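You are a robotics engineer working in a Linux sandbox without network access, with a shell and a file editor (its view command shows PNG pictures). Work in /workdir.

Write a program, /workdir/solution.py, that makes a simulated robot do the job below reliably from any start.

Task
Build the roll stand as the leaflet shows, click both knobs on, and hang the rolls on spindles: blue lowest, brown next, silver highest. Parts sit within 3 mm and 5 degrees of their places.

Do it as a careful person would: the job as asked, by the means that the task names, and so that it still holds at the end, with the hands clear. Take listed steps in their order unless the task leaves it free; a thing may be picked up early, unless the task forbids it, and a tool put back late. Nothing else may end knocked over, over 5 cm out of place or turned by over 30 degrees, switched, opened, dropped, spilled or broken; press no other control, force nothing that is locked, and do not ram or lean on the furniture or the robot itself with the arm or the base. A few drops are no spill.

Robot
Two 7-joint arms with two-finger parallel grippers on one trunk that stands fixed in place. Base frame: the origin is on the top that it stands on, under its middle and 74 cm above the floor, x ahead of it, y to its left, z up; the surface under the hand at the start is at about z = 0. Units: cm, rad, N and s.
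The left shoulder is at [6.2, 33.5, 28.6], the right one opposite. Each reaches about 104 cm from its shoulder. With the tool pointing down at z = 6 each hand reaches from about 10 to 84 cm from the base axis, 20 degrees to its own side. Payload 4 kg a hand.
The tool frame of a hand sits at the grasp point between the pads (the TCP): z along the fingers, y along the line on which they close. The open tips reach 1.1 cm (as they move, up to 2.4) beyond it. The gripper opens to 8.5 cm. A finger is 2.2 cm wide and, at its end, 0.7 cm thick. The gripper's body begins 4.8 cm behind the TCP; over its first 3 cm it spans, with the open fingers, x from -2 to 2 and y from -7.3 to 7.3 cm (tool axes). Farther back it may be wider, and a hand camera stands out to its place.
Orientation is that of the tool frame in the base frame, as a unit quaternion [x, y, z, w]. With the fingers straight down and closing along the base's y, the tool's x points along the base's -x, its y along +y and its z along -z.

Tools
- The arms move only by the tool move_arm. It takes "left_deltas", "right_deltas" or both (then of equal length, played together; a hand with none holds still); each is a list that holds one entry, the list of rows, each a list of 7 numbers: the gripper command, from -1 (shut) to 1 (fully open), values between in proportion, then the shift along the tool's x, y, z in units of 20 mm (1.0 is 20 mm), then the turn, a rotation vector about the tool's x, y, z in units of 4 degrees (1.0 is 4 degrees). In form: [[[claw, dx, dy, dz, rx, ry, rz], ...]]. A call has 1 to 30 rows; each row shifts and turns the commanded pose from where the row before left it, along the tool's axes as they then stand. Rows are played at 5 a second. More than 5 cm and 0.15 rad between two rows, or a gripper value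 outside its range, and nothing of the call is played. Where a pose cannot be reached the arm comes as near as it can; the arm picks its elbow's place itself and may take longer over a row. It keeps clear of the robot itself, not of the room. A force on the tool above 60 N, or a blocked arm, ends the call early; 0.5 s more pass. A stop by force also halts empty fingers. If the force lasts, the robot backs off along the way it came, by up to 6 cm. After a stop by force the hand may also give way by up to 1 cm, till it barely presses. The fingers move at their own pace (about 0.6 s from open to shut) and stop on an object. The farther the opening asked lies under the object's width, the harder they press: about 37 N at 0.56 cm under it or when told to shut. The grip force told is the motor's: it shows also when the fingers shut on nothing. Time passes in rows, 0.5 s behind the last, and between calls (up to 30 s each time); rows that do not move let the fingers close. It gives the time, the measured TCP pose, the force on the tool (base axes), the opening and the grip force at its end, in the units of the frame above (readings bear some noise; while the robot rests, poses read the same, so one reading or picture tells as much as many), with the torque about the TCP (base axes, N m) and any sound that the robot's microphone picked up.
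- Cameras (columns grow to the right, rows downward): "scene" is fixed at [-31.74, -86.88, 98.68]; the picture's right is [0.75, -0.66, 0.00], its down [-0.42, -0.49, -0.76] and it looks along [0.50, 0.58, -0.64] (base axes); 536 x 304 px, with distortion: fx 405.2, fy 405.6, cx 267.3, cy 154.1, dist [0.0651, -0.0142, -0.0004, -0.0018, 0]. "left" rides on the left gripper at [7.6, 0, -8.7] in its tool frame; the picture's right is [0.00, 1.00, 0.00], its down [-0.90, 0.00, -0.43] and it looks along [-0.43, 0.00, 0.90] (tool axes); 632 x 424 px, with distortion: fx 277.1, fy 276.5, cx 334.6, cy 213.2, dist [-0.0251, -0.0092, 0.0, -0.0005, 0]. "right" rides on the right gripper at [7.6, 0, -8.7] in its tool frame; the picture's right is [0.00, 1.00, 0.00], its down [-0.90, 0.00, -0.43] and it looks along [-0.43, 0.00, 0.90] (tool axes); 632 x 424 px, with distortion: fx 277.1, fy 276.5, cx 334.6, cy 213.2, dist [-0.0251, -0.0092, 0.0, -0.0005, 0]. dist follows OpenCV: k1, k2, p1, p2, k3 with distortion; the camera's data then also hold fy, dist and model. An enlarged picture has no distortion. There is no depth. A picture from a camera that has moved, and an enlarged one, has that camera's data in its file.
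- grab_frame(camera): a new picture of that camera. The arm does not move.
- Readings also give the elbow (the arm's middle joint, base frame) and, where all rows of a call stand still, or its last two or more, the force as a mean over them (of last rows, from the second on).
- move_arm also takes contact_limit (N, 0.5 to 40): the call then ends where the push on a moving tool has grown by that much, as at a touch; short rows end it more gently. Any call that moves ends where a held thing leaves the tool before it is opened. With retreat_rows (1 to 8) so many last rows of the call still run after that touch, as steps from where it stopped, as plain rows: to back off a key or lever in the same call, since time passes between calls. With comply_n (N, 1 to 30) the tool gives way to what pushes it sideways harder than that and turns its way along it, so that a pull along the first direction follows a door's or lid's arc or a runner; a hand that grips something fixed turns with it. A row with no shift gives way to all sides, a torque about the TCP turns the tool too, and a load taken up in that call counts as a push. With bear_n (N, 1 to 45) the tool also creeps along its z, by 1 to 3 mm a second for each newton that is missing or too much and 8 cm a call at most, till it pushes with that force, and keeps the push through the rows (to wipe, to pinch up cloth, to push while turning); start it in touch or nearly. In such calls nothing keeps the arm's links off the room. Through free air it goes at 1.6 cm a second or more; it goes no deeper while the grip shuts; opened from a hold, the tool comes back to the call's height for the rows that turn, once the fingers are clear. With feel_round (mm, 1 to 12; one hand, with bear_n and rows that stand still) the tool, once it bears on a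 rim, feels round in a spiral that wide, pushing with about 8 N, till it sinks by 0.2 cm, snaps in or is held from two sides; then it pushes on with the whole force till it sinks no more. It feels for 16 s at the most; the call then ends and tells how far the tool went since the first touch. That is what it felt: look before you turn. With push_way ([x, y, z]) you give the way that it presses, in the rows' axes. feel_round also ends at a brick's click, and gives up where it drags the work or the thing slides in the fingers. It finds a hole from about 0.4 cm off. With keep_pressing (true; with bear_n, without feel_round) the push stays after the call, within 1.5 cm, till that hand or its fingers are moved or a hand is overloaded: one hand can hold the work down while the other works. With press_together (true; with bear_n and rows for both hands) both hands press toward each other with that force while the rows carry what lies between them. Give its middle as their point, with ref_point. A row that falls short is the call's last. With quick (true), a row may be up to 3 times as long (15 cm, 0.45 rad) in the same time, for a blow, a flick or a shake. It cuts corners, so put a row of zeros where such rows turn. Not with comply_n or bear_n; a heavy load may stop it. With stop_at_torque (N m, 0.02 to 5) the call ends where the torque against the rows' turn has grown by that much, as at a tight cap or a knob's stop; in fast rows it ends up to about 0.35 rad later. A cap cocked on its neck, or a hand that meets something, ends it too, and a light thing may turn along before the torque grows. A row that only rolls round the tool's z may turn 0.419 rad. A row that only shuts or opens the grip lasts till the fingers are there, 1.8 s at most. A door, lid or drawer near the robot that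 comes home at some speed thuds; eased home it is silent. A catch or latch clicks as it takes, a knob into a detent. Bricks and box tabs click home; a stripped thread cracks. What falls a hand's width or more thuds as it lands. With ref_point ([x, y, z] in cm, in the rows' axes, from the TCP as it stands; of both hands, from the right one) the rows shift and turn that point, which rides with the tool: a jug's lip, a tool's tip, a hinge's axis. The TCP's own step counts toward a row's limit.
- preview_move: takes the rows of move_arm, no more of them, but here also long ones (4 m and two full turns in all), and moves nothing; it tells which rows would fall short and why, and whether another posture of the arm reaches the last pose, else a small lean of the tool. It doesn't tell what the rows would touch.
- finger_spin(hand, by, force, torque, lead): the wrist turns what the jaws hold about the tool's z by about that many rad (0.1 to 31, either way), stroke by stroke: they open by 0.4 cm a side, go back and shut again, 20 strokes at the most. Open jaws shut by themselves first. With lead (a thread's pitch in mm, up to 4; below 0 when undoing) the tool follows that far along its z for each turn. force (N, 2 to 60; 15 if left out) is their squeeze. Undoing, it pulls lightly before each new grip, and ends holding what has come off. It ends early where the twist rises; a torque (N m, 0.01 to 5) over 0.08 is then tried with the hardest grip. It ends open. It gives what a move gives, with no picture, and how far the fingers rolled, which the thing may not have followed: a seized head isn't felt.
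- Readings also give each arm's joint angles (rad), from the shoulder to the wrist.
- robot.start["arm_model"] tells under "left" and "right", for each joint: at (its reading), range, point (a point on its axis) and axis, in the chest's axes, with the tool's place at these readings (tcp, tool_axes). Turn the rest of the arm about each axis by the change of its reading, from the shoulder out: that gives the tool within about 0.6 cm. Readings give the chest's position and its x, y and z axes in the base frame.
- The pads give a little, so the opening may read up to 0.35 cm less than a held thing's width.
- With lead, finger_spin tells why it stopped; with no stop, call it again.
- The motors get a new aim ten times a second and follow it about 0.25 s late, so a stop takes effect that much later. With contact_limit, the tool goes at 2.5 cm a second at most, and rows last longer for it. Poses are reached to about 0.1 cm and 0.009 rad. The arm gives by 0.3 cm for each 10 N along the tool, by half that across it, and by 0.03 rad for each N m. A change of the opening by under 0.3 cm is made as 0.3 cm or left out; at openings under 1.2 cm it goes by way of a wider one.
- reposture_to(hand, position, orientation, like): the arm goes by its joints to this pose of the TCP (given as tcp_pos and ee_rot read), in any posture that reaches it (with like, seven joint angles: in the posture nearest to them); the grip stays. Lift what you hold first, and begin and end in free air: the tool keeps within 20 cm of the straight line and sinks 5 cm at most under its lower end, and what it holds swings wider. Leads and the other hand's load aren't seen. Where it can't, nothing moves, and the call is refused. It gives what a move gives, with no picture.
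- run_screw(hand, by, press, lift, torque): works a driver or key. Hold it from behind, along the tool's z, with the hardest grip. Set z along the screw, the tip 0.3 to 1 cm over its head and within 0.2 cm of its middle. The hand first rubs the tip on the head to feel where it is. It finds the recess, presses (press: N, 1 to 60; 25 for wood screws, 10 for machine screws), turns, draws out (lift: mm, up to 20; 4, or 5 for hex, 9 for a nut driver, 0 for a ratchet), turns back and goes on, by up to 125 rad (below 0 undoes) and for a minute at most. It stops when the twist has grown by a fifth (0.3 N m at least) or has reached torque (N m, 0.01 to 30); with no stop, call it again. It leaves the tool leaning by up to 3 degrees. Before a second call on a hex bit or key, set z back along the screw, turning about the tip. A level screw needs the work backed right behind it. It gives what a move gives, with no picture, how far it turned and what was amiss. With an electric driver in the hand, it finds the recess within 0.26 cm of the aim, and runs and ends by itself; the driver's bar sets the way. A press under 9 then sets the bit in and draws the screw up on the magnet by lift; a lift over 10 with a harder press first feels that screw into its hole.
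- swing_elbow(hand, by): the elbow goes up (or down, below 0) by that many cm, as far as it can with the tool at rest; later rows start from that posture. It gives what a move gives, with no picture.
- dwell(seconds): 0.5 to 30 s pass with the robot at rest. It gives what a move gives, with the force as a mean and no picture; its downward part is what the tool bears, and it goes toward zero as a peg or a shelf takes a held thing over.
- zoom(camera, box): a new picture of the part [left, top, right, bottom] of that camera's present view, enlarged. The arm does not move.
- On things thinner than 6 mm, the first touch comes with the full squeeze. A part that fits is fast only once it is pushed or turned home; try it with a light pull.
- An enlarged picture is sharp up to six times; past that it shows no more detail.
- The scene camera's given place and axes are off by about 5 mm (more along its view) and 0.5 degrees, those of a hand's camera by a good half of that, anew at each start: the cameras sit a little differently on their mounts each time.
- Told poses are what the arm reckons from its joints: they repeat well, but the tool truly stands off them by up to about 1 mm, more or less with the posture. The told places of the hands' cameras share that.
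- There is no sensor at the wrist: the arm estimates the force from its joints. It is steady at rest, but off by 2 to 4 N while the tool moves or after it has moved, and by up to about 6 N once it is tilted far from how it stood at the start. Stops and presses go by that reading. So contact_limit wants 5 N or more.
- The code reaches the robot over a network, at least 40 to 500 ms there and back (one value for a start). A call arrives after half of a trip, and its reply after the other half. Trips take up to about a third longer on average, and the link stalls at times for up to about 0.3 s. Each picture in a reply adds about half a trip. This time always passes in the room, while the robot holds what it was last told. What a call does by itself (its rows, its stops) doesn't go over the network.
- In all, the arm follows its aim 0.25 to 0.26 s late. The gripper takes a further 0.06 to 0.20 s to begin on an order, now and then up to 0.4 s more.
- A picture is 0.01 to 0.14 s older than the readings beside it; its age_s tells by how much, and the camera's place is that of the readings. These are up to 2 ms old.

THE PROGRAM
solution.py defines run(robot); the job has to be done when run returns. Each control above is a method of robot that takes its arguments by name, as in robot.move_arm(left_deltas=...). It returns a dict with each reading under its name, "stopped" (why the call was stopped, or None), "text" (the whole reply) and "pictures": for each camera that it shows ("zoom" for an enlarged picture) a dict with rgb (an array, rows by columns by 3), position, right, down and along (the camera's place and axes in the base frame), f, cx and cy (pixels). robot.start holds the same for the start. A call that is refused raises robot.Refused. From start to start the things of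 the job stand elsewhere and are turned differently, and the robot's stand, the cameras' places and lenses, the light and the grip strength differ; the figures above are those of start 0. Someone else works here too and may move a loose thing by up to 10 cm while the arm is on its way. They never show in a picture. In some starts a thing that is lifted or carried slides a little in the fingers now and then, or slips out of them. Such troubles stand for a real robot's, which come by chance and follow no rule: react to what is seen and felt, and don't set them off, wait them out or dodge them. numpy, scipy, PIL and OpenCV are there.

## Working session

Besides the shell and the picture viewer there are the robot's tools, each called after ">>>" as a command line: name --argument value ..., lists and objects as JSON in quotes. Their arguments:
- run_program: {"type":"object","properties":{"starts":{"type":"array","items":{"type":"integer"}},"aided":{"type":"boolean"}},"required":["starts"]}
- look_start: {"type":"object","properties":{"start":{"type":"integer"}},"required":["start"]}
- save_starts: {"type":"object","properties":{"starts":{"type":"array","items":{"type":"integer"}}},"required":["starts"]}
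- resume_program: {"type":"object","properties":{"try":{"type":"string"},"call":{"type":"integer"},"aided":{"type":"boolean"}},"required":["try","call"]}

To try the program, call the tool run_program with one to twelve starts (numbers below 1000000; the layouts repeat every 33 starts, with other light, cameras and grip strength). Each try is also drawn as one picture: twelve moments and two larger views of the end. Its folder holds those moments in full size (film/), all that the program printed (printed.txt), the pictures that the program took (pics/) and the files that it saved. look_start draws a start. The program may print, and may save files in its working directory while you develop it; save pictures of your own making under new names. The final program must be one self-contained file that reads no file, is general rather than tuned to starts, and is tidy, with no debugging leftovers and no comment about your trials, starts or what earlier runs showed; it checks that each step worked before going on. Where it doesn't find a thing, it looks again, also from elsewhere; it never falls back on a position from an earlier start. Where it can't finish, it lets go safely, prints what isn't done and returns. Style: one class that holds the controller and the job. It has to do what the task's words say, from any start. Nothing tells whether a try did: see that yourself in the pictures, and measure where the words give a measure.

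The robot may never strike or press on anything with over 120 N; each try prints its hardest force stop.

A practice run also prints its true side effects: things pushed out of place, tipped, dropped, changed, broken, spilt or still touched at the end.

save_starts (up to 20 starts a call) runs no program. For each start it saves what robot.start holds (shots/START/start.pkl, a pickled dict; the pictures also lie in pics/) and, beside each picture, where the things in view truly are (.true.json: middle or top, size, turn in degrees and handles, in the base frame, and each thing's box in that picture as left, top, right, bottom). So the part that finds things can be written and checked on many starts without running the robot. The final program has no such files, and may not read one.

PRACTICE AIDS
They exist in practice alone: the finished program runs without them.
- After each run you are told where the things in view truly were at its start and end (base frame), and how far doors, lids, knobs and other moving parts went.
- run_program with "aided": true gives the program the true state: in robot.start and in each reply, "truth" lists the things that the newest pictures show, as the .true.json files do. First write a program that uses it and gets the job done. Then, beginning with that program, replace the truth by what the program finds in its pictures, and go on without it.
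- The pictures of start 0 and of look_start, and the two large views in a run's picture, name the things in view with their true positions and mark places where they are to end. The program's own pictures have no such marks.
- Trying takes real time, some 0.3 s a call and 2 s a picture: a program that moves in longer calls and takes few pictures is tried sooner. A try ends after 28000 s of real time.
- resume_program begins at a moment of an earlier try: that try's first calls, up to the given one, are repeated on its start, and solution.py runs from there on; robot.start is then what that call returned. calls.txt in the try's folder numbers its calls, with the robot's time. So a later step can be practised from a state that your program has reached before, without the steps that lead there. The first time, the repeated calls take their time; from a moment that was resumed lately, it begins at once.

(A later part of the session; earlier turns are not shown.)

```bash
cd /workdir && cat dev/p2_arm.py
```

```text
class RollStand:
    """The robot's controller and the job."""

    def __init__(self, robot):
        self.robot = robot
        self.arms = {hand: self.arm_model(hand) for hand in HANDS}
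        self.joints, self.tool, self.width = {}, {}, {}
        self.read(robot.start)
        self.asked = {hand: OPEN for hand in HANDS}
        self.holds = {hand: [] for hand in HANDS}
        pictures = robot.start["pictures"]
        self.camera = {hand: inverse(self.tool[hand]) @ frame(*[pictures[hand][key] for key in ("right", "down", "position")])
                       for hand in HANDS}
        self.mount = {hand: np.eye(4) for hand in HANDS}
        self.white = {}
        self.heard = ""
        self.parts = {}
        self.fixtures = [self.new_part("mast foot", np.eye(4))]
        self.limits = [(Z, 19.0), (-X, -62.0), (-Y, -max(50.0, self.tool["left"][1, 3] + 9))]
        self.steps = [(kind, place) for kind, places in PLACES.items() for place in places]
        self.stand_checked = False

    @staticmethod
    def new_part(kind, pose, name=None):
        return Record(name=name or kind, kind=kind, shape=SHAPES[kind], pose=pose, grip=None, taken=None,
                      home=None, place=None, lost=False)

    # ------------------------------------------------------------ the arms' model

    def arm_model(self, hand):
        """Joint axes and tool pose with all joints at zero, where the arm points straight up."""
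        told = self.robot.start["arm_model"][hand]
        chest = shift(*self.robot.start["chest position"])
        chest[:3, :3] = np.transpose(self.robot.start["chest axes"])
        points, axes = [], []
        for point, axis, at in zip(told["point"], unit(told["axis"]), told["at"]):
            points.append(moved(chest, np.array(point)))
            axes.append(chest[:3, :3] @ axis)
            chest = chest @ shift(*point) @ turn(axis, -np.degrees(at)) @ inverse(shift(*point))
        points, axes = np.array(points), np.array(axes)
        skew = np.zeros((7, 4, 4))
        skew[:, :3, :3] = np.cross(np.eye(3), axes[:, None])
        skew[:, :3, 3] = np.cross(points, axes)
        tool = chest @ frame(*told["tool_axes"][:2], told["tcp"])
        low, high = np.transpose(told["range"])
        return Record(points=np.c_[points, np.ones(7)], axes=axes, skew=skew, square=skew @ skew, tool=tool,
                      low=np.maximum(low + 0.06, [-9, -9, -9, 0.3, -9, -9, -9]), high=high - [.06, .06, .06, .03, .06, .04, .06])

    def forward(self, hand, joints):
        """The tool's pose, and a point on each joint's axis and its direction."""
        arm = self.arms[hand]
        links = np.eye(4) + np.sin(joints)[:, None, None] * arm.skew + (1 - np.cos(joints))[:, None, None] * arm.square
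        for k in range(1, 7):
            links[k] = links[k - 1] @ links[k]
        return (links[6] @ arm.tool, np.einsum("kij,kj->ki", links[:, :3], arm.points),
                np.einsum("kij,kj->ki", links[:, :3, :3], arm.axes))

    def follow(self, hand, joints, poses):
        """The postures that the arm takes along these poses, or None where a joint runs out."""
        arm, postures = self.arms[hand], []
        low, high = np.minimum(arm.low, joints), np.maximum(arm.high, joints)
        for pose in poses:
            joints = self.settle(hand, joints, pose)
            if joints is None or np.any(joints < low - 0.01) or np.any(joints > high + 0.01):
                return None
            postures.append(joints)
        return postures

    def settle(self, hand, joints, pose):
        """The posture at this pose that the least joint motion leads to."""
        for _ in range(8):
            tool, points, axes = self.forward(hand, joints)
            error = np.r_[(pose[:3, 3] - tool[:3, 3]) / 100, cv2.Rodrigues(pose[:3, :3] @ tool[:3, :3].T)[0][:, 0]]
            if norm(error) < 5e-4:
                return joints
            jacobian = np.vstack([np.cross(axes, tool[:3, 3] - points).T / 100, axes.T])
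            joints = joints + jacobian.T @ np.linalg.solve(jacobian @ jacobian.T + 1e-5 * np.eye(6), error)
        return None

    def postures(self, hand, pose):
        """Elbow-up postures at this pose, the easiest first."""
        arm = self.arms[hand]
        shoulder = np.r_[arm.points[0, :2], arm.points[1, 2]]
        upper, fore, last = np.diff([arm.points[1, 2], arm.points[3, 2], arm.points[5, 2], arm.tool[2, 3]])
        span = pose[:3, 3] - last * pose[:3, 2] - shoulder
        reach, along = norm(span), unit(span)
        if not 24 < reach < upper + fore - 0.7:
            return []
        foot = (upper ** 2 - fore ** 2 + reach ** 2) / (2 * reach)
        signs = np.sign(arm.axes.sum(1))

        def splits(rotation):
            first, second = np.arctan2(rotation[1, 2], rotation[0, 2]), np.arccos(np.clip(rotation[2, 2], -1, 1))
            third = np.arctan2(rotation[2, 1], -rotation[2, 0])
            return [(first, second, third), (first + np.pi, -second, third + np.pi)]

        found = []
        for swivel in (1, 15, -15, 35, -35, 55, -55):
            aside = turn(along, swivel)[:3, :3] @ unit(Z - along * along[2])
            to_elbow = foot * along + np.sqrt(upper ** 2 - foot ** 2) * aside
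            hinge = unit(np.cross(to_elbow, span))
            first = np.column_stack([np.cross(hinge, unit(to_elbow)), hinge, unit(to_elbow)])
            bend = angle(to_elbow, span - to_elbow)
            rest = (first @ turn(Y, bend)[:3, :3]).T @ pose[:3, :3] @ arm.tool[:3, :3].T
            for a, b in itertools.product(splits(first), splits(rest)):
                joints = (signs * np.r_[a, np.radians(bend), b] + np.pi) % (2 * np.pi) - np.pi
                if np.all(joints > arm.low - 0.05) and np.all(joints < arm.high + 0.05):
                    strain = abs(swivel) / 40 + 0.3 * np.sum(joints[[0, 2, 4]] ** 2) + 0.5 * norm(joints - self.joints[hand])
                    found.append((strain, joints))
        settled = [self.settle(hand, joints, pose) for _, joints in sorted(found, key=lambda item: item[0])[:7]]
        return [q for q in settled if q is not None and np.all(q > arm.low) and np.all(q < arm.high)]

    # ------------------------------------------------------------ room around the arms

    def arm_balls(self, hand, joints):
        """The upper arm and the forearm as rows of x, y, z and radius."""
        points = self.forward(hand, joints)[1]
        centres = np.vstack([np.linspace(points[1], points[3], 9)[2:], np.linspace(points[3], points[5], 8)[1:]])
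        return np.c_[centres, np.r_[np.full(6, 5.5), 7.0, np.full(6, 5.0), 6.0]]

    def trunk_balls(self):
        """The arms' columns and shoulders, and the mast."""
        balls = [(-0.27 * z, 0, 8 + z, 3.0) for z in range(0, 100, 4)]
        for arm in self.arms.values():
            x, y = arm.points[0, :2]
            balls += [(x, y, z, 4.8) for z in np.arange(0, 23, 2.0)] + [(x, y, 25.5, 5.8), (x, y, 29, 6.3)]
        return np.array(balls)

    def load_points(self, hand):
        """What this hand carries, as points in the tool's axes."""
        loads = [moved(part.grip, part.shape.points[::3]) for part in self.holds[hand]]
        return np.vstack(loads) if loads else np.zeros((0, 3))

    def coarse_balls(self, hand, joints):
        """An arm in this posture with its hand and its load, in a coarse form."""
        balls = hand_balls(round(self.width[hand], 1))
        fine = balls[:, 3] < 1
        load = self.load_points(hand)[::6]
        balls = np.vstack([balls[~fine], balls[fine][::7] + [0, 0, 0, 0.6], np.c_[load, np.ones(len(load))]])
        return np.vstack([self.arm_balls(hand, joints), carried(self.forward(hand, joints)[0], balls)])

    def obstacles(self, hand, without=(), alone=False):
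        """All that this hand has to keep clear of; alone leaves out the other arm."""
        things = [part for part in list(self.parts.values()) + self.fixtures
                  if part.grip is None and not part.lost and not any(part is left_out for left_out in without)]
        other = [] if alone else [self.coarse_balls(OTHER[hand], self.joints[OTHER[hand]]) + [0, 0, 0, 1.0]]
        return Record(things=things, balls=np.vstack([self.trunk_balls()] + other))

    def room(self, balls, obstacles):
        """The least distance between these balls and the obstacles."""
        centres, radii = balls[:, :3], balls[:, 3]
        least = min(np.min(centres @ normal - offset - radii) for normal, offset in self.limits)
        low, high = centres.min(0) - 12, centres.max(0) + 12
        for thing in obstacles.things:
            near = norm(centres - moved(thing.pose, thing.shape.middle)) - radii < thing.shape.radius + 4
            if near.any():
                least = min(least, np.min(distance(thing.shape, moved(inverse(thing.pose), centres[near])) - radii[near]))
        others = obstacles.balls[np.all((obstacles.balls[:, :3] > low) & (obstacles.balls[:, :3] < high), axis=1)]
        return min(least, apart(balls, others))

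    def hand_room(self, poses, opening, obstacles, load=None, enough=-np.inf):
        """The least room for the hand and its load over these poses; it gives up below enough."""
        balls = hand_balls(round(opening, 1))
        if load is not None and len(load):
            balls = np.vstack([balls, np.c_[load, np.zeros(len(load))]])
        least = np.inf
        for pose in poses:
            least = min(least, self.room(carried(pose, balls), obstacles))
            if least < enough:
                break
        return least

    def arm_room(self, hand, postures, obstacles):
        """The least room for the arm's links, and between the hand and its own upper arm."""
        least = np.inf
        for joints in postures:
            balls, tool = self.arm_balls(hand, joints), self.forward(hand, joints)[0]
            fist = moved(tool, np.array([[0, 0, 0], [0, 0, -6], [3, 0, -10], [0, 0, -14]]))
            least = min(least, self.room(balls[1:], obstacles), np.min(norm(fist[:, None] - balls[:5, :3])) - 12)
        return least

    def passable(self, hand, joints, stops, obstacles):
        """Whether the arm, in this posture at the first stop, can go on through all the others."""
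        rest = self.follow(hand, joints, line(stops, 3.0))
        return rest is not None and self.arm_room(hand, [joints] + rest[::-2], obstacles) > 1.0

    def posture_for(self, hand, stops, obstacles):
        return next((joints for joints in self.postures(hand, stops[0]) if self.passable(hand, joints, stops, obstacles)), None)

    # ------------------------------------------------------------ moving

    def read(self, reply):
        for hand in HANDS:
            self.joints[hand] = np.array(reply[hand + "_joint angles"])
            self.tool[hand] = shift(*reply[hand + "_tcp_pos"])
            self.tool[hand][:3, :3] = Rotation.from_quat(reply[hand + "_ee_rot"]).as_matrix()
            self.width[hand] = float(np.clip(reply[hand + "_grip_width"], 0, OPEN))
        self.reply = reply

    def carry_on(self, reply):
        """Takes in a reply, and moves what the hands hold along with them."""
        self.read(reply)
        self.heard += str(reply.get("heard", ""))
        for hand in HANDS:
            for part in self.holds[hand]:
                part.pose = self.tool[hand] @ part.grip
        for hand, load in self.holds.items():
            if load and (self.width[hand] < load[0].shape.width - 0.6 or reply[hand + "_grasp_force"] < 1.0):
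                for part in self.unload(hand):
                    part.lost = True
                raise Trouble(f"the {load[0].name} slipped out of the {hand} hand")
        return reply["stopped"]

    def unload(self, hand):
        load, self.holds[hand] = self.holds[hand], []
        for part in load:
            part.grip = None
        return load

    def rows(self, hand, poses):
        grip = 2 * self.asked[hand] / OPEN - 1
        steps = [gap(a, b) for a, b in zip([self.tool[hand]] + poses, poses)]
        return [[grip] + [float(v) for v in step / [2, 2, 2, 4, 4, 4]] for step in steps]

    def play(self, hand, poses, **options):
        """Moves the tool through the poses; gives why it was stopped, if it was."""
        for first in range(0, len(poses), 30):
            rows = self.rows(hand, poses[first:first + 30])
            stopped = self.carry_on(self.robot.move_arm(**{hand + "_deltas": [rows]}, **options))
            if stopped:
                return stopped
        return None

    def move(self, hand, *stops, step=3.0):
        """A move in free air along straight lines."""
        stopped = self.play(hand, line([self.tool[hand], *stops], step))
        if stopped or norm(gap(self.tool[hand], stops[-1])[:3]) > 1.0:
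            raise Trouble(f"the {hand} hand did not get there ({stopped})")

    def home_in(self, hand, pose):
        """A move, and then small ones until the tool stands right at the pose."""
        for _ in range(3):
            off = gap(self.tool[hand], pose)
            if norm(off[:3]) < 0.09 and norm(off[3:]) < 0.3:
                break
            self.move(hand, pose, step=2.0)

    def fingers(self, hand, opening):
        self.asked[hand] = float(np.clip(opening, 0, OPEN))
        self.play(hand, [self.tool[hand]])

    def sweep_is_clear(self, hand, a, b, obstacles, margin):
        """Whether the arm can swing by its joints from posture a to posture b; a loose spindle has to stay about level."""
        count = int(np.abs(b - a).max() / 0.07) + 2
        postures = np.linspace(a, b, count)
        poses = [self.forward(hand, joints)[0] for joints in postures]
        places = np.array([pose[:3, 3] for pose in poses])
        if np.max(norm(places - np.linspace(places[0], places[-1], count))) > 14 or places[:, 2].min() < places[[0, -1], 2].min() - 3:
            return False
        if any(abs((pose @ spindle.grip)[2, 0]) > 0.25 for pose in poses[1:] for spindle in self.holds[hand][1:]):
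            return False
        opening, load = self.width[hand], self.load_points(hand)
        need = min(margin, self.hand_room([poses[0], poses[-1]], opening, obstacles, load) - 0.3)
        middle_first = sorted(range(1, count - 1), key=lambda k: (k % 4 > 0, abs(k - count / 2)))
        if self.hand_room([poses[k] for k in middle_first], opening, obstacles, load, need) < need:
            return False
        return self.arm_room(hand, postures[::3], obstacles) > min(1.0, self.arm_room(hand, [a, b], obstacles) - 0.3)

    def route(self, hand, goal, margin, strays=0):
        """Postures that lead from the present one to the goal by clear swings, or None; strays are random ones to try too."""
        obstacles, start = self.obstacles(hand), self.joints[hand]
        if self.sweep_is_clear(hand, start, goal, obstacles, margin):
            return [goal]
        nodes = [start, goal]
        for end in (start, goal):
            pose = self.forward(hand, end)[0]
            outward = unit((pose[:3, 3] - self.arms[hand].points[0, :3]) * [1, 1, 0])
            for way in (8 * Z, 16 * Z, 26 * Z, -10 * pose[:3, 2], 12 * Z + 10 * outward, 22 * Z + 14 * outward):
                postures = self.follow(hand, end, line([pose, shift(*way) @ pose]))
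                nodes += postures[-1:] if postures else []
        for between in np.linspace(start, goal, 5)[1:-1]:
            pose = self.forward(hand, between)[0]
            for place in (np.r_[pose[:2, 3], 30.0], np.r_[pose[:2, 3], 40.0], np.r_[36.0, 0.5 * pose[1, 3], 36.0]):
                postures = self.follow(hand, between, line([pose, shift(*(place - pose[:3, 3])) @ pose]))
                nodes += postures[-1:] if postures else []
        scatter = np.random.default_rng(0).normal(size=(strays, 7)) * [0.4, 0.25, 0.2, 0.35, 0.3, 0.4, 0.3]
        scatter = np.clip(np.linspace(start, goal, strays) + scatter, self.arms[hand].low, self.arms[hand].high)
        nodes += [q for q in scatter if 20 < self.forward(hand, q)[0][2, 3] < 60 and self.arm_room(hand, [q], obstacles) > 2]
        opening, load = self.width[hand], self.load_points(hand)
        nodes[2:] = [q for q in nodes[2:] if self.hand_room([self.forward(hand, q)[0]], opening, obstacles, load) > margin]

        def length(i, j):
            return norm((nodes[i] - nodes[j]) * [1, 2, 1, 2, 0.5, 1, 0.3])

        queue, reached = [(0.0, 0.0, [0])], set()
        while queue:
            _, cost, path = heapq.heappop(queue)
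            last = path[-1]
            if last in reached or (last and not self.sweep_is_clear(hand, nodes[path[-2]], nodes[last], obstacles, margin)):
                continue
            if last == 1:
                return [nodes[k] for k in path[1:]]
            reached.add(last)
            for k in set(range(len(nodes))) - reached:
                total = cost + length(last, k) + 0.5
                heapq.heappush(queue, (total + length(k, 1), total, path + [k]))
        return None

    def curve(self, hand, a, b):
        """Tool poses, a row apart, along which the joints turn evenly from posture a to posture b."""
        shares = np.linspace(0, 1, 25)
        poses = [self.forward(hand, a + share * (b - a))[0] for share in shares]
        ways = np.array([gap(*pair) for pair in zip(poses, poses[1:])])
        rows = np.r_[0, np.cumsum(np.maximum(norm(ways[:, :3]) / 3.6, norm(ways[:, 3:]) / 7) + 1e-6)]
        marks = np.r_[np.linspace(0.4, rows[-1] - 0.4, int(rows[-1]) + 2) if rows[-1] > 1 else [], rows[-1]]
        return [self.forward(hand, a + share * (b - a))[0] for share in np.interp(marks, rows, shares)]

    def reposture(self, hand, joints):
        if np.abs(self.joints[hand] - joints).max() < 0.1:
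            return
        pose = self.forward(hand, joints)[0]
        try:
            stopped = self.carry_on(self.robot.reposture_to(hand=hand, position=pose[:3, 3].tolist(), like=joints.tolist(),
                                                            orientation=Rotation.from_matrix(pose[:3, :3]).as_quat().tolist()))
        except self.robot.Refused as refusal:
            raise Trouble(f"the {hand} arm cannot swing there ({refusal})") from None
        if stopped:
            raise Trouble(f"the {hand} arm was stopped on its way ({stopped})")

    def travel(self, hand, goal, stops=(), alone=False):
        """Takes the arm to a posture, or one as good for going on through the stops, round whatever is in the way."""
        nodes = self.route(hand, goal, 3.0) or self.route(hand, goal, 1.2) or self.route(hand, goal, 1.2, 200)
        if nodes is None:
            raise Trouble(f"no clear way for the {hand} arm")
        obstacles = self.obstacles(hand)
        for a, b in zip([self.joints[hand]] + nodes, nodes):
            poses = self.curve(hand, a, b)
            postures = self.follow(hand, self.joints[hand], poses)
            if postures is None or self.arm_room(hand, postures[::2], obstacles) < min(1.0, self.arm_room(hand, [a, b], obstacles) - 0.3):
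                self.reposture(hand, a)
                self.reposture(hand, b)
            elif stopped := self.play(hand, poses):
                raise Trouble(f"the {hand} arm was stopped on its way ({stopped})")
        elbows = [self.forward(hand, joints)[1][3] for joints in (self.joints[hand], goal)]
        obstacles = self.obstacles(hand, alone=alone)
        if norm(elbows[0] - elbows[1]) > 14 or not self.passable(hand, self.joints[hand], [self.tool[hand], *stops], obstacles):
            self.reposture(hand, goal)

    def make_way(self, hand, postures):
        """Takes the other arm aside, if it is low or near where this arm is going to be."""
        other, now = OTHER[hand], self.joints[OTHER[hand]]
        postures = list(np.linspace(self.joints[hand], postures[0], 4)[1:-1]) + list(postures)
        needed = np.vstack([self.coarse_balls(hand, joints) for joints in postures])
        present = apart(needed, self.coarse_balls(other, now)) if self.tool[other][2, 3] > 20 else -np.inf
        if present > 9:
            return
        wall, obstacles, choices = -self.limits[2][1], self.obstacles(other), []
        spots = [(x, y, 30) for x in (34, 22, 44) for y in ((wall - 17, wall - 26, wall - 36) if other == "left" else (-32, -44, -56, -66))]
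        pitch = sum(np.degrees(np.arctan(spindle.grip[2, 0] / spindle.grip[0, 0])) for spindle in self.holds[other][1:])
        for spot, yaw in itertools.product(spots, (heading(-self.tool[other][:3, 0]), -90, 180, 90)):
            pose = shift(*spot) @ turn(Z, yaw) @ DOWN @ turn(Y, pitch)
            if self.hand_room([pose], self.width[other], obstacles, self.load_points(other)) > 3:
                for joints in self.postures(other, pose)[:2]:
                    free = apart(needed, self.coarse_balls(other, joints))
                    if free > present + 2 and self.arm_room(other, [joints], obstacles) > 2:
                        choices.append((2 * np.abs(joints - now).max() + 6 * max(abs(joints[6]) - 2.5, 0) - min(free, 14), joints))
        self.travel_to_one(other, choices)

    def travel_to_one(self, hand, choices, before=None):
        """Takes the arm to the cheapest of these postures to which there is a way; tells whether it did."""
        choices = [joints for _, joints in sorted(choices, key=lambda choice: choice[0])]
        for joints, strays in [(joints, 0) for joints in choices[:5]] + [(joints, 200) for joints in choices[:1]]:
            if before:
                before(hand, [joints])
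            if self.route(hand, joints, 1.2, strays):
                self.travel(hand, joints)
                return True
        return False

    def visit(self, hand, poses, alone=True):
        """Takes the hand to an early or easy one of these poses, and tells whether it did; if alone, the other arm makes way."""
        obstacles, choices = self.obstacles(hand, alone=alone), []
        for rank, pose in enumerate(poses):
            if len(choices) < 4 and self.hand_room([pose], self.width[hand], obstacles, self.load_points(hand)) > 1.5:
                joints = self.posture_for(hand, [pose], obstacles)
                if joints is not None:
                    choices.append((0.3 * rank + np.abs(joints - self.joints[hand]).max() + 3 * max(abs(joints[6]) - 2.5, 0), joints))
        return self.travel_to_one(hand, choices, self.make_way if alone else None)

    def go(self, hand, stops, without=()):
        """Takes the hand to the first of the stops, in a posture that is good for the others."""
        posture = self.posture_for(hand, stops, self.obstacles(hand, without, alone=True))
        if posture is None:
            raise Trouble(f"the {hand} arm cannot reach there")
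        self.make_way(hand, [posture] + self.follow(hand, posture, line(stops, 3.0))[::-4])
        self.travel(hand, posture, stops[1:])
```

```bash
cd /workdir && sed -n 330,345p dev/p1_shapes.py; cat dev/p3_vision.py dev/p4_survey.py
```

```text
RESTS = {"base": [(np.eye(4), FLAT)], "left tray": [(np.eye(4), FLAT)], "right tray": [(np.eye(4), FLAT)],
         "panel": [(shift(z=2) @ UPRIGHT, (1.2, 1.2, 0.1, 1.0, 0.3, 3.0))], "rail": [(shift(z=2.5) @ UPRIGHT, RACKED)],
         "tie": [(shift(z=2.3), RACKED)], "spindle": [(shift(z=2.6), RACKED)],
         "silver": [(shift(z=2.4), LOOSE)], "brown": [(shift(z=3.4), LOOSE)], "blue": [(shift(z=3.3), LOOSE)],
         "knob": [(shift(z=1.5) @ ON_END, (0.5, 0.5, 0.5, 1, 1, 0.1))]}
FALLEN = {kind: [(shift(z=height + 0.8) @ turn(X, flip), (0.8, 0.8, 0.8, 4.0, 4.0, 2.5)) for flip in (0, 180)[:1 + (kind == "panel")]]
          for kind, height in dict(panel=0.6, rail=0.5, tie=0.5, spindle=0.8, silver=1.75, brown=2.15, blue=2.05, knob=1.0).items()}
STANCES = [ON_END, ON_END @ turn(Z, 180)] + [turn(Z, yaw) for yaw in range(0, 360, 30)]

# Where the parts belong, in the stand's axes, and the offsets from there by which they come in.
PLACES = {"panel": [shift(x, 0, BASE_TOP) @ frame(Y, Z) for x in (-SLOT_X, SLOT_X)],
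          "rail": [shift(0, RAIL_Y, BASE_TOP + RAIL_FLOOR - RAIL_NOTCH + 1.5) @ UPRIGHT],
          "tie": [shift(0, STUD_Y, BASE_TOP + POST_TOP + 0.5)],
          "knob": [shift(x, STUD_Y, BASE_TOP + POST_TOP + 1 + KNOB_HEIGHT / 2) @ ON_END for x in (-SLOT_X, SLOT_X)],
          **{roll: [shift(0, y, BASE_TOP + floor + NECK_RADIUS - SAG)] for roll, (y, floor) in SEATS.items()}}
ENTRIES = {"panel": [(0, 0, 4.0), (0, 0, 1.6)], "rail": [(0, 0, 6.0), (0, 0, 3.0)], "tie": [(0, 0, 5.0), (0, 0, 2.6)],

    # ------------------------------------------------------------ seeing

    def look(self, hand):
        return self.new_view(hand, self.robot.grab_frame(camera=hand)["pictures"][hand])

    def new_view(self, hand, picture):
        told = self.tool[hand] @ self.camera[hand]
        view = Record(hand=hand, told=told, pose=told @ self.mount[hand], dist=picture.get("dist", np.zeros(5)),
                      focal=np.array([picture["f"], picture.get("fy", picture["f"])]),
                      centre=np.array([picture["cx"], picture["cy"]]),
                      image=cv2.GaussianBlur(np.float32(picture["rgb"]), (0, 0), 0.6))
        view.screen = self.robot_depths(view)
        tints = np.log(cv2.GaussianBlur(view.image, (0, 0), 0.7) + 2)
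        view.tints = np.dstack([tints[..., 0] - tints[..., 1], tints[..., 2] - tints[..., 1], tints[..., 1]])
        if hand not in self.white:
            self.white[hand] = self.bench_tint(view)
        view.tints -= np.float32([*self.white[hand][:2], np.percentile(view.tints[::4, ::4, 2], 80)])
        return view

    def robot_depths(self, view):
        """At a quarter of the picture's size, how far off the robot itself blocks the view."""
        rows, columns = np.indices(np.array(view.image.shape[:2]) // 4 + 1)
        flat = (4 * np.dstack([columns, rows]) - view.centre) / view.focal
        rays = np.float32(unit(np.dstack([flat * (1 - view.dist[0] * np.sum(flat ** 2, -1, keepdims=True)), np.ones(rows.shape)])))
        depths = np.full(rows.shape, 1000, np.float32)
        other = OTHER[view.hand]
        body = hand_balls(round(self.width[other], 1))
        body = body[body[:, 3] > 1]
        balls = np.vstack([self.trunk_balls(), carried(self.tool[other], body)]
                          + [self.arm_balls(hand, self.joints[hand]) for hand in HANDS])
        for centre, radius in zip(moved(inverse(view.pose), balls[:, :3]), balls[:, 3]):
            if centre[2] > 0 and norm(centre) > radius + 2:
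                depths[rays @ np.float32(centre) > np.sqrt(centre @ centre - radius ** 2)] = centre[2]
        for hand in HANDS:
            palm = (1.7, [(3.4, -4.8), (3.4, -8.0), (0, -8.0), (0, -4.8)])
            for (half, corners), side in itertools.product(finger_pieces(round(self.width[hand], 1)) + [palm], (-1, 1)):
                corners = np.array([(x, side * y, z) for y, z in corners for x in (-half, half)])
                pixels, away = project(view, moved(self.tool[hand], corners))
                if away.min() > 0.5:
                    cv2.fillConvexPoly(depths, cv2.convexHull(np.int32(np.clip(pixels * 4, -1e5, 1e5))), 0.0, shift=4)
        return cv2.erode(depths, np.ones((3, 3)))

    @staticmethod
    def bench_tint(view):
        """The commonest light and nearly neutral tint where the bench top lies in the view."""
        points = np.array(list(itertools.product(np.arange(0, 50, 1.5), np.arange(-55, 55, 1.5), [0.0])))
        pixels, depths = project(view, points)
        tints = sample(view.tints, pixels)[in_sight(view, pixels, depths)]
        tints = tints[norm(tints[:, :2] - [0.08, -0.11]) < 0.22]
        tints = tints[tints[:, 2] > np.percentile(tints[:, 2], 55)]
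        near = norm((tints[:, None] - tints) / [0.03, 0.04, 0.2]) < 1
        return np.median(tints[near[np.argmax(near.sum(1))]], 0)

    @staticmethod
    def body(parts, spread, axes=None):
        """Parts that move as one, with their leeway along and about the given axes (else the bench's, turned with the part)."""
        if axes is None:
            pose = parts[0].pose
            ahead = pose[:3, 0] if abs(pose[2, 0]) < 0.7 else pose[:3, 1]
            axes = shift(*moved(pose, parts[0].shape.middle)) @ turn(Z, heading(ahead))
        return Record(parts=parts, spread=np.array(spread, float), axes=axes, went=np.zeros(6),
                      places=[inverse(axes) @ part.pose for part in parts])

    def traces(self, body, view, leeway):
        """For each part of the body that shows, its edges and the colour steps within the leeway of them."""
        for part in body.parts:
            edges = outline(part, view, self.parts.values())
            if len(edges.points) > 3:
                reach = np.clip(np.percentile(norm(leverage(edges, body.axes) * leeway), 80) * 2.5 + 3, 4, 45)
                yield edges, steps_across(view, edges, part.shape.colour, int(reach))

    @staticmethod
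    def nudge(body, step):
        body.went = gap(body.axes, body.axes @ motion(body.went) @ motion(step))
        for part, place in zip(body.parts, body.places):
            part.pose = body.axes @ motion(body.went) @ place

    @staticmethod
    def stacked(traces):
        """Offsets, weights and pixels per cm of all traces together."""
        most = max(places.shape[1] for _, (places, _) in traces)
        return ([np.vstack([np.pad(steps[k], ((0, 0), (0, most - steps[k].shape[1]))) for _, steps in traces]) for k in (0, 1)]
                + [np.concatenate([norm(edges.gain) for edges, _ in traces])])

    def snap(self, body, views, guesses=30):
        """Brings a body from anywhere within its leeway roughly onto its edges."""
        traces = [trace for view in views for trace in self.traces(body, view, body.spread)]
        if traces:
            slopes = np.vstack([leverage(edges, body.axes) for edges, _ in traces])
            firsts = np.random.default_rng(0).normal(size=(guesses, 6)) * body.spread * np.linspace(0, 1.3, guesses)[:, None]
            blur = 0.35 * np.median(norm(slopes * body.spread) / self.stacked(traces)[2])
            some = slice(None, None, len(slopes) // 400 + 1)
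            self.nudge(body, align(slopes[some], *[rows[some] for rows in self.stacked(traces)], firsts, -body.went,
                                   body.spread, blur * 0.7 ** np.arange(9)))

    def fit(self, bodies, views, loose=(), mounts=False, blurs=(0.15, 0.04)):
        """Lays the bodies exactly on their edges; loose views, and if asked the cameras' mounts, may give as well."""
        spread = np.concatenate([body.spread for body in bodies] + [[0.07] * 3 + [0.07] * 3] * len(loose)
                                + [[0.25, 0.25, 0.45] + [0.35] * 3] * 2 * mounts)
        given = np.zeros((len(loose), 6))
        for blur in blurs:
            traces, slopes = [], []
            for (b, body), view in itertools.product(enumerate(bodies), views):
                for edges, steps in self.traces(body, view, np.r_[[blur] * 3, 0, 0, 0]):
                    rows = np.zeros((len(edges.points), len(spread) // 6, 6))
                    rows[:, b] = leverage(edges, body.axes @ motion(body.went))
                    columns = [len(bodies) + k for k, other in enumerate(loose) if other is view]
                    rows[:, columns + [HANDS.index(view.hand) - 2] * mounts] = -leverage(edges, view.pose)[:, None]
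                    traces.append((edges, steps))
                    slopes.append(rows.reshape(len(rows), -1))
            if not traces:
                return
            went = np.concatenate([body.went for body in bodies] + list(given)
                                  + [gap(np.eye(4), self.mount[hand]) for hand in HANDS] * mounts)
            step = align(np.vstack(slopes), *self.stacked(traces), np.zeros((1, len(spread))), -went, spread,
                         blur * 0.7 ** np.arange(7)).reshape(-1, 6)
            for body, part_step in zip(bodies, step):
                self.nudge(body, part_step)
            given += step[len(bodies):len(bodies) + len(loose)]
            for hand, mount_step in zip(HANDS * mounts, step[-2:]):
                self.mount[hand] = self.mount[hand] @ motion(mount_step)
            for view in views:
                view.pose = view.told @ self.mount[view.hand]
            for view, offset in zip(loose, given):
                view.pose = view.pose @ motion(offset)

    def match(self, part, views, claims=None):
        """How well the part shows on all its sides where it is thought to be (0 to 1), and how many cm of edge are in sight."""
        hits, counts = np.zeros(8), np.zeros(8)
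        for k, view in enumerate(views):
            edges = outline(part, view, self.parts.values())
            if len(edges.points) > 3:
                places, weights = steps_across(view, edges, part.shape.colour, 4)
                width = np.hypot(1.0, 0.05 * norm(edges.gain))[:, None]
                hit = np.max(weights * np.exp(-0.5 * (places / width) ** 2), 1)
                if claims:
                    hit *= 1 - 0.7 * sample(claims[k], edges.pixels)
                outward = edges.gain @ self.body([part], 0).axes[:3, :3]
                sides = np.rint(np.arctan2(outward[:, 1], outward[:, 0]) * 4 / np.pi).astype(int) % 8
                hits += np.bincount(sides, hit * np.where(edges.rim, 1.0, 0.3), 8)
                counts += np.bincount(sides, np.where(edges.rim, 1.0, 0.3), 8)
        return (np.sum(np.sqrt(hits)) / (np.sum(np.sqrt(counts)) + 1)) ** 2, counts.sum() * part.shape.step

    def claimed(self, view, but):
        """A mask of the edges in the view that belong to known parts."""
        mask = np.zeros(view.image.shape[:2], np.float32)
        for part in self.parts.values():
            if part is not but:
                edges = outline(part, view, [other for other in self.parts.values() if other is not but])
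                along = edges.across[:, ::-1] * [1, -1] * norm(edges.gain)[:, None] * part.shape.step / 2
                cv2.polylines(mask, list(np.int32(np.rint(np.stack([edges.pixels - along, edges.pixels + along], 1)))), False, 1.0, 2)
        return mask

    def plan_view(self, part, views, cells, height):
        """Seen from above at this height: where the part's colour shows, and how strong and which way the edges run."""
        points = np.dstack([cells, np.full(cells.shape[:2], height)])
        total, count = np.zeros((3,) + cells.shape[:2], np.float32), np.zeros(cells.shape[:2], np.float32)
        for view in views:
            pixels, depths = project(view, points)
            taken = np.zeros(view.image.shape[:2], np.float32)
            for other in self.parts.values():
                corners, away = project(view, moved(other.pose, other.shape.points))
                if other is not part and other.shape.colour != "grey" and np.sum(away > 1) > 2:
                    cv2.fillConvexPoly(taken, cv2.convexHull(np.int32(corners[away > 1])), 1.0)
            free = in_sight(view, pixels, depths) & (sample(cv2.dilate(taken, np.ones((5, 5))), pixels) < 0.5)
            tints = sample(cv2.blur(view.tints, (2, 2)), pixels)
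            total += free * np.array([likeness(tints, part.shape.colour), *edge_field(tints * [2, 2, 1], 0.06)])
            count += free
        total[0] += 0.1 * (0.2 + 0.7 * total[0].sum() / (count.sum() + 1))
        return total / (count + 0.1)

    def candidates(self, part, rest, views, area, count):
        """The poses in the area at which the part, resting this way, gets the most votes from the views."""
        cells = np.dstack(np.meshgrid(*[np.arange(low - 18, high + 18, CELL) for low, high in area]))
        size = [fft.next_fast_len(n) for n in cells.shape[:2]]
        heights = moved(rest, part.shape.points)[:, 2]
        layers = np.linspace(heights.min(), heights.max(), 5 if np.ptp(heights) > 6 else 2)
        half = int(part.shape.radius / CELL) + 6
        patch = np.dstack(np.meshgrid(*[CELL / 3 * np.arange(-3 * half - 1, 3 * half + 2)] * 2))
        yaws = np.arange(0, 360 if part.kind == "panel" else 180, max(3, 30 / part.shape.radius))
        votes = np.zeros((len(yaws), *size), np.float32)

        def tally(fields, kernels):
            return fft.irfft2(np.sum(fields * np.conj(fft.rfft2(np.float32(kernels), size)), 0), size)

        for low, high in zip(layers, layers[1:]):
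            fields = fft.rfft2(self.plan_view(part, views, cells, (low + high) / 2), size)
            foot = np.float32(np.any([distance(part.shape, moved(inverse(rest), np.dstack([patch, np.full(patch.shape[:2], z)]))) < 0.05
                                      for z in np.linspace(low + 0.15, high - 0.15, 5)], 0))
            for k, yaw in enumerate(yaws):
                turned = cv2.warpAffine(foot, cv2.getRotationMatrix2D([3 * half + 1] * 2, -yaw, 1), foot.shape)
                inside = cv2.resize(turned, [2 * half + 1] * 2, interpolation=cv2.INTER_AREA)
                ring = cv2.dilate(inside, np.ones((7, 7))) - inside
                votes[k] += tally(fields[:1], [inside / inside.sum() - 0.6 * ring / ring.sum()])
                if len(layers) == 2:
                    facing = np.rint((np.degrees(np.arctan2(*np.gradient(inside))) - yaw) / 90) % 4
                    sides = [edge_field(inside[..., None], 0.3) * (facing == side) for side in range(4)]
                    votes[k] += (sum(np.sqrt(np.maximum(tally(fields[1:], side), 0)) for side in sides)
                                 / sum(np.sqrt(np.hypot(*side).sum()) for side in sides)) ** 2
        votes = np.roll(votes, (half, half), (1, 2))[:, :cells.shape[0], :cells.shape[1]]
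        votes[:, np.any((cells < np.transpose(area)[0]) | (cells > np.transpose(area)[1]), -1)] = -9
        poses = []
        for _ in range(count):
            k, row, column = np.unravel_index(np.argmax(votes), votes.shape)
            poses.append(shift(*cells[row, column]) @ turn(Z, yaws[k]) @ rest)
            alike = abs(np.sin(np.radians(yaws - yaws[k]) * 180 / (yaws[-1] + yaws[1]))) < 1.5 / part.shape.radius
            votes[alike] -= 9 * (norm(cells - cells[row, column]) < 2.2)
        return poses

    def find(self, part, views, rests, area):
        """Looks for the part all over the area, and next to its like in the rack; gives the match at the best place, where it leaves the part."""
        found, claims = [], [self.claimed(view, part) for view in views]
        guesses = [(pose, spread) for rest, spread in rests
                   for pose in self.candidates(part, rest, views, area, {"panel": 10, "silver": 16}.get(part.kind, 4))]
        guesses += [(other.pose @ shift(z=side * RACK_PITCH) @ turn(Y, flip), rests[0][1]) for other in self.parts.values()
                    if other is not part and other.kind == part.kind == "panel" for side in (1, -1) for flip in (0, 180)]
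        for part.pose, spread in guesses:
            self.snap(self.body([part], spread), views, 80)
            self.snap(self.body([part], 0.6 * np.array(spread)), views)
            score, seen = self.match(part, views, claims)
            found.append((score * min(1.0, seen / part.shape.radius / 2.5) * (not self.overlaps(part)), part.pose))
        score, part.pose = max(found, key=lambda item: item[0])
        return score

    def overlaps(self, part):
        """Whether the part would reach deep into the bench or into another part."""
        points = moved(part.pose, part.shape.points)
        return points[:, 2].min() < -0.7 or any(
            np.mean(distance(other.shape, moved(inverse(other.pose), points)) < -0.1) > 0.12
            for other in self.parts.values() if other is not part and other.shape.colour != "grey")

    # ------------------------------------------------------------ finding the parts

    def glance(self, hand, target, reach, lean=0.0, yaws=(-90, -60, -120, -30, -150, 90, 150, 30)):
        """A view of the target from above, in a list that is empty if the hand cannot get there."""
        if self.visit(hand, [viewpoint(target, reach + more, yaw, lean) for more in (0, 5) for yaw in yaws]):
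            return [self.look(hand)]
        return []

    def lookouts(self):
        """Further places to look from: hand and point of the bench."""
        wall = -self.limits[2][1]
        return [("left", (16, min(wall - 14, 54), 0)), ("left", (18, 12, 0)), ("right", (16, -50, 0)), ("right", (18, -14, 0)),
                ("left", (42, wall - 26, 0)), ("right", (42, wall - 90, 0))]

    def views_of(self, spot, reach):
        """Two views of a spot from different sides, by an empty hand if there is one."""
        yaws, views = (-60, -150, -30, -120, -90, 180, 0, 150, 30, 120, 60, 90), []
        poses = [viewpoint(spot, reach + more, yaw, lean) for lean, more, yaw in itertools.product((18, 40, -10), (0, 6), yaws)]
        for hand in sorted(HANDS, key=lambda side: norm(self.arms[side].points[0, :3] - spot) + 100 * len(self.holds[side])):
            while len(views) < 2 and self.visit(hand, poses):
                views.append(self.look(hand))
                poses = [pose for pose in poses if angle(moved(pose, CAMERA) - spot, views[0].pose[:3, 3] - spot) > 22]
        return views

    def locate(self, part, views, rests, area, lookouts):
        """Finds a part in the views; until it is sure it takes more, first of the likeliest place and then from the lookouts."""
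        score = self.find(part, views, rests, area)
        if score < SURE[part.kind]:
            views += self.views_of(part.pose[:3, 3] * [1, 1, 0], 36)
            while (score := self.find(part, views, rests, area)) < SURE[part.kind] and lookouts:
                views += self.glance(*lookouts.pop(0), 44)
        print(part.name, round(score, 2), part.pose[:3, 3].round(1))  # DEV
        if score < 0.7 * SURE[part.kind]:
            raise Trouble(f"the {part.name} is nowhere to be seen")

    def examine(self, part):
        """Looks closely at a loose part, to tell exactly where it rests, and a knob on which end or side."""
        views, found = self.views_of(part.pose[:3, 3], 18 + part.shape.radius), []
        self.snap(self.body([part], LOOSE), views, 80)
        for part.pose in [shift(*part.pose[:3, 3]) @ stance for stance in STANCES] if part.kind == "knob" else [part.pose]:
            body = self.body([part], (0.2, 0.2, 0.3, 0.1, 1.0, 10 / part.shape.radius))
            self.snap(body, views)
            self.fit([body], views)
            found.append((self.match(part, views)[0], part.pose))
        score, part.pose = max(found, key=lambda item: item[0])
        print(" examine", part.name, len(views), np.array([s for s, _ in found]), part.pose[:3, 3], part.pose[:3, 0])  # DEV
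        if part.kind == "knob":
            if self.wrong_way_round(part, views):
                part.pose = part.pose @ turn(Z, 180)
            part.pose = shift(z=min(KNOB_LEVELS - part.pose[2, 3], key=abs)) @ part.pose

    @staticmethod
    def wrong_way_round(knob, views):
        """Whether the views show the knob's bore, which is dark, where its top is thought to be, or the top for the bore."""
        votes = 0.0
        for view in views:
            facing = unit(moved(inverse(knob.pose), view.pose[:3, 3]))[0]
            rings = np.array([np.c_[np.full(18, np.sign(facing) * KNOB_HEIGHT / 2), circle(radius, (0, 0))] for radius in (0.3, 0.76)])
            inner, outer = sample(view.image[..., 0], project(view, moved(knob.pose, rings))[0])
            dark = np.percentile(inner, 25) < 0.45 * np.median(outer)
            print("  bore %.2f %.2f" % (facing, np.percentile(inner, 25) / np.median(outer)), end="")  # DEV
            votes += (facing if dark else -facing) * (abs(facing) > 0.5)
        return votes > 0

    def discover(self, name, views, area, lookouts):
        """Finds a part that is not known yet."""
        kind = name.rstrip(" 123")
        part = self.new_part(kind, np.eye(4), name)
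        self.locate(part, views, RESTS[kind], area, lookouts)
        self.parts[name] = part
        return part

    def survey(self):
        """Finds all parts, and how the cameras sit on the hands."""
        views, near = [], []
        for hand, side in (("left", 1), ("right", -1)):
            views += self.glance(hand, (26, 29 * side, 0), 52, yaws=(-35, -60, -10, -90))
        base = self.discover("base", views, [(15, 50), (-30, 40)], [("right", (32, -10, 0)), ("left", (32, 15, 0))])
        middle = base.pose[:3, 3] + BASE_TOP * Z
        self.limits[2] = (-Y, -middle[1] - 56)
        for hand, side in (("right", -1), ("left", 1)):
            near += self.glance(hand, middle, 33, 15, (-60, -40, -80)) + self.glance(hand, middle, 34, 5, (-170, -150, 170, -125))
            views += self.glance(hand, (35, middle[1] + 32 * side, 0), 47, yaws=(-150, -125, -100, 180))
        self.snap(self.body([base], FLAT), near)
        base.pose = levelled(base.pose)
        self.fit([self.body([base], STILL)], views + near, views + near, mounts=True, blurs=(0.6, 0.4, 0.2, 0.1))
        lookouts, bench = self.lookouts(), [(1, 52), (middle[1] - 62, middle[1] + 62)]
        for name in ("tie", "rail", "spindle 1", "spindle 2", "spindle 3", "blue", "brown", "panel 1", "panel 2"):
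            self.discover(name, views, bench, lookouts)
        racked = [part for part in self.parts.values() if part.kind not in SEATS]
        for part in racked:
            rest = RESTS[part.kind][0][0]
            part.pose = levelled(part.pose @ inverse(rest)) @ rest
        self.fit([self.body([part], STILL) for part in racked], views + near, views + near, mounts=True, blurs=(0.3, 0.15, 0.05))
        for name, side in (("left tray", 1), ("right tray", -1)):
            tray = self.discover(name, views, [(22, 45), sorted(middle[1] + side * np.array([20, 52]))], [])
            tray.pose = tray.pose @ turn(Z, -90 * round(heading(tray.pose[:3, 0]) / 90))
        for name in ("knob 1", "knob 2", "silver"):
            self.discover(name, views, bench, lookouts)
        left, right = (self.parts[name].pose[:3, 3] for name in ("left tray", "right tray"))
        leaflet = unit(np.array([-26.5, 0, 19.3]))
        self.limits = [(Z, 0.0), (-X, -right[0] - 38), (-Y, -max((left[1] + right[1]) / 2 + 56, left[1] + 21)),
                       (leaflet, leaflet[0] * (right[0] + 15))]
        for name in ("silver", "blue", "brown", "knob 1", "knob 2"):
            self.examine(self.parts[name])

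    def find_again(self, part):
        """Looks for a part that has been moved or has fallen, round where it last was."""
        last, spot = part.pose, part.pose[:3, 3] * [1, 1, 0]
        rests = RESTS[part.kind] + FALLEN[part.kind] + [(inverse(levelled(last)) @ last, (0.8, 0.8, 0.8, 4.0, 4.0, 2.5))]
        try:
            self.locate(part, self.views_of(spot, 36), rests, [(at - 24, at + 24) for at in spot[:2]], self.lookouts())
        except Trouble:
            part.pose = last
            raise
        part.lost = False
        self.examine(part)

    def find_stand(self):
        """Looks at the stand from above, and all round for it if it has been moved."""
        base = self.parts["base"]
        last, parts = base.pose, self.parts
        views, found = self.views_of(last[:3, 3] + BASE_TOP * Z, 40), []
        self.parts = {name: part for name, part in parts.items() if part.place is None}
        self.find(base, views, RESTS["base"], [(at - 14, at + 14) for at in last[:2, 3]])
        self.parts = parts
        for base.pose in (last, base.pose @ turn(Z, 180 * (angle(base.pose[:3, 0], last[:3, 0]) > 90))):
            stand = self.stand()
            self.snap(stand, views)
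            self.fit([stand], views)
            found.append((self.match(base, views)[0], base.pose))
        score, base.pose = max(found, key=lambda item: item[0])
        print("stand", round(score, 2), gap(last, base.pose))  # DEV
        self.stand()
        self.stand_checked = True
```

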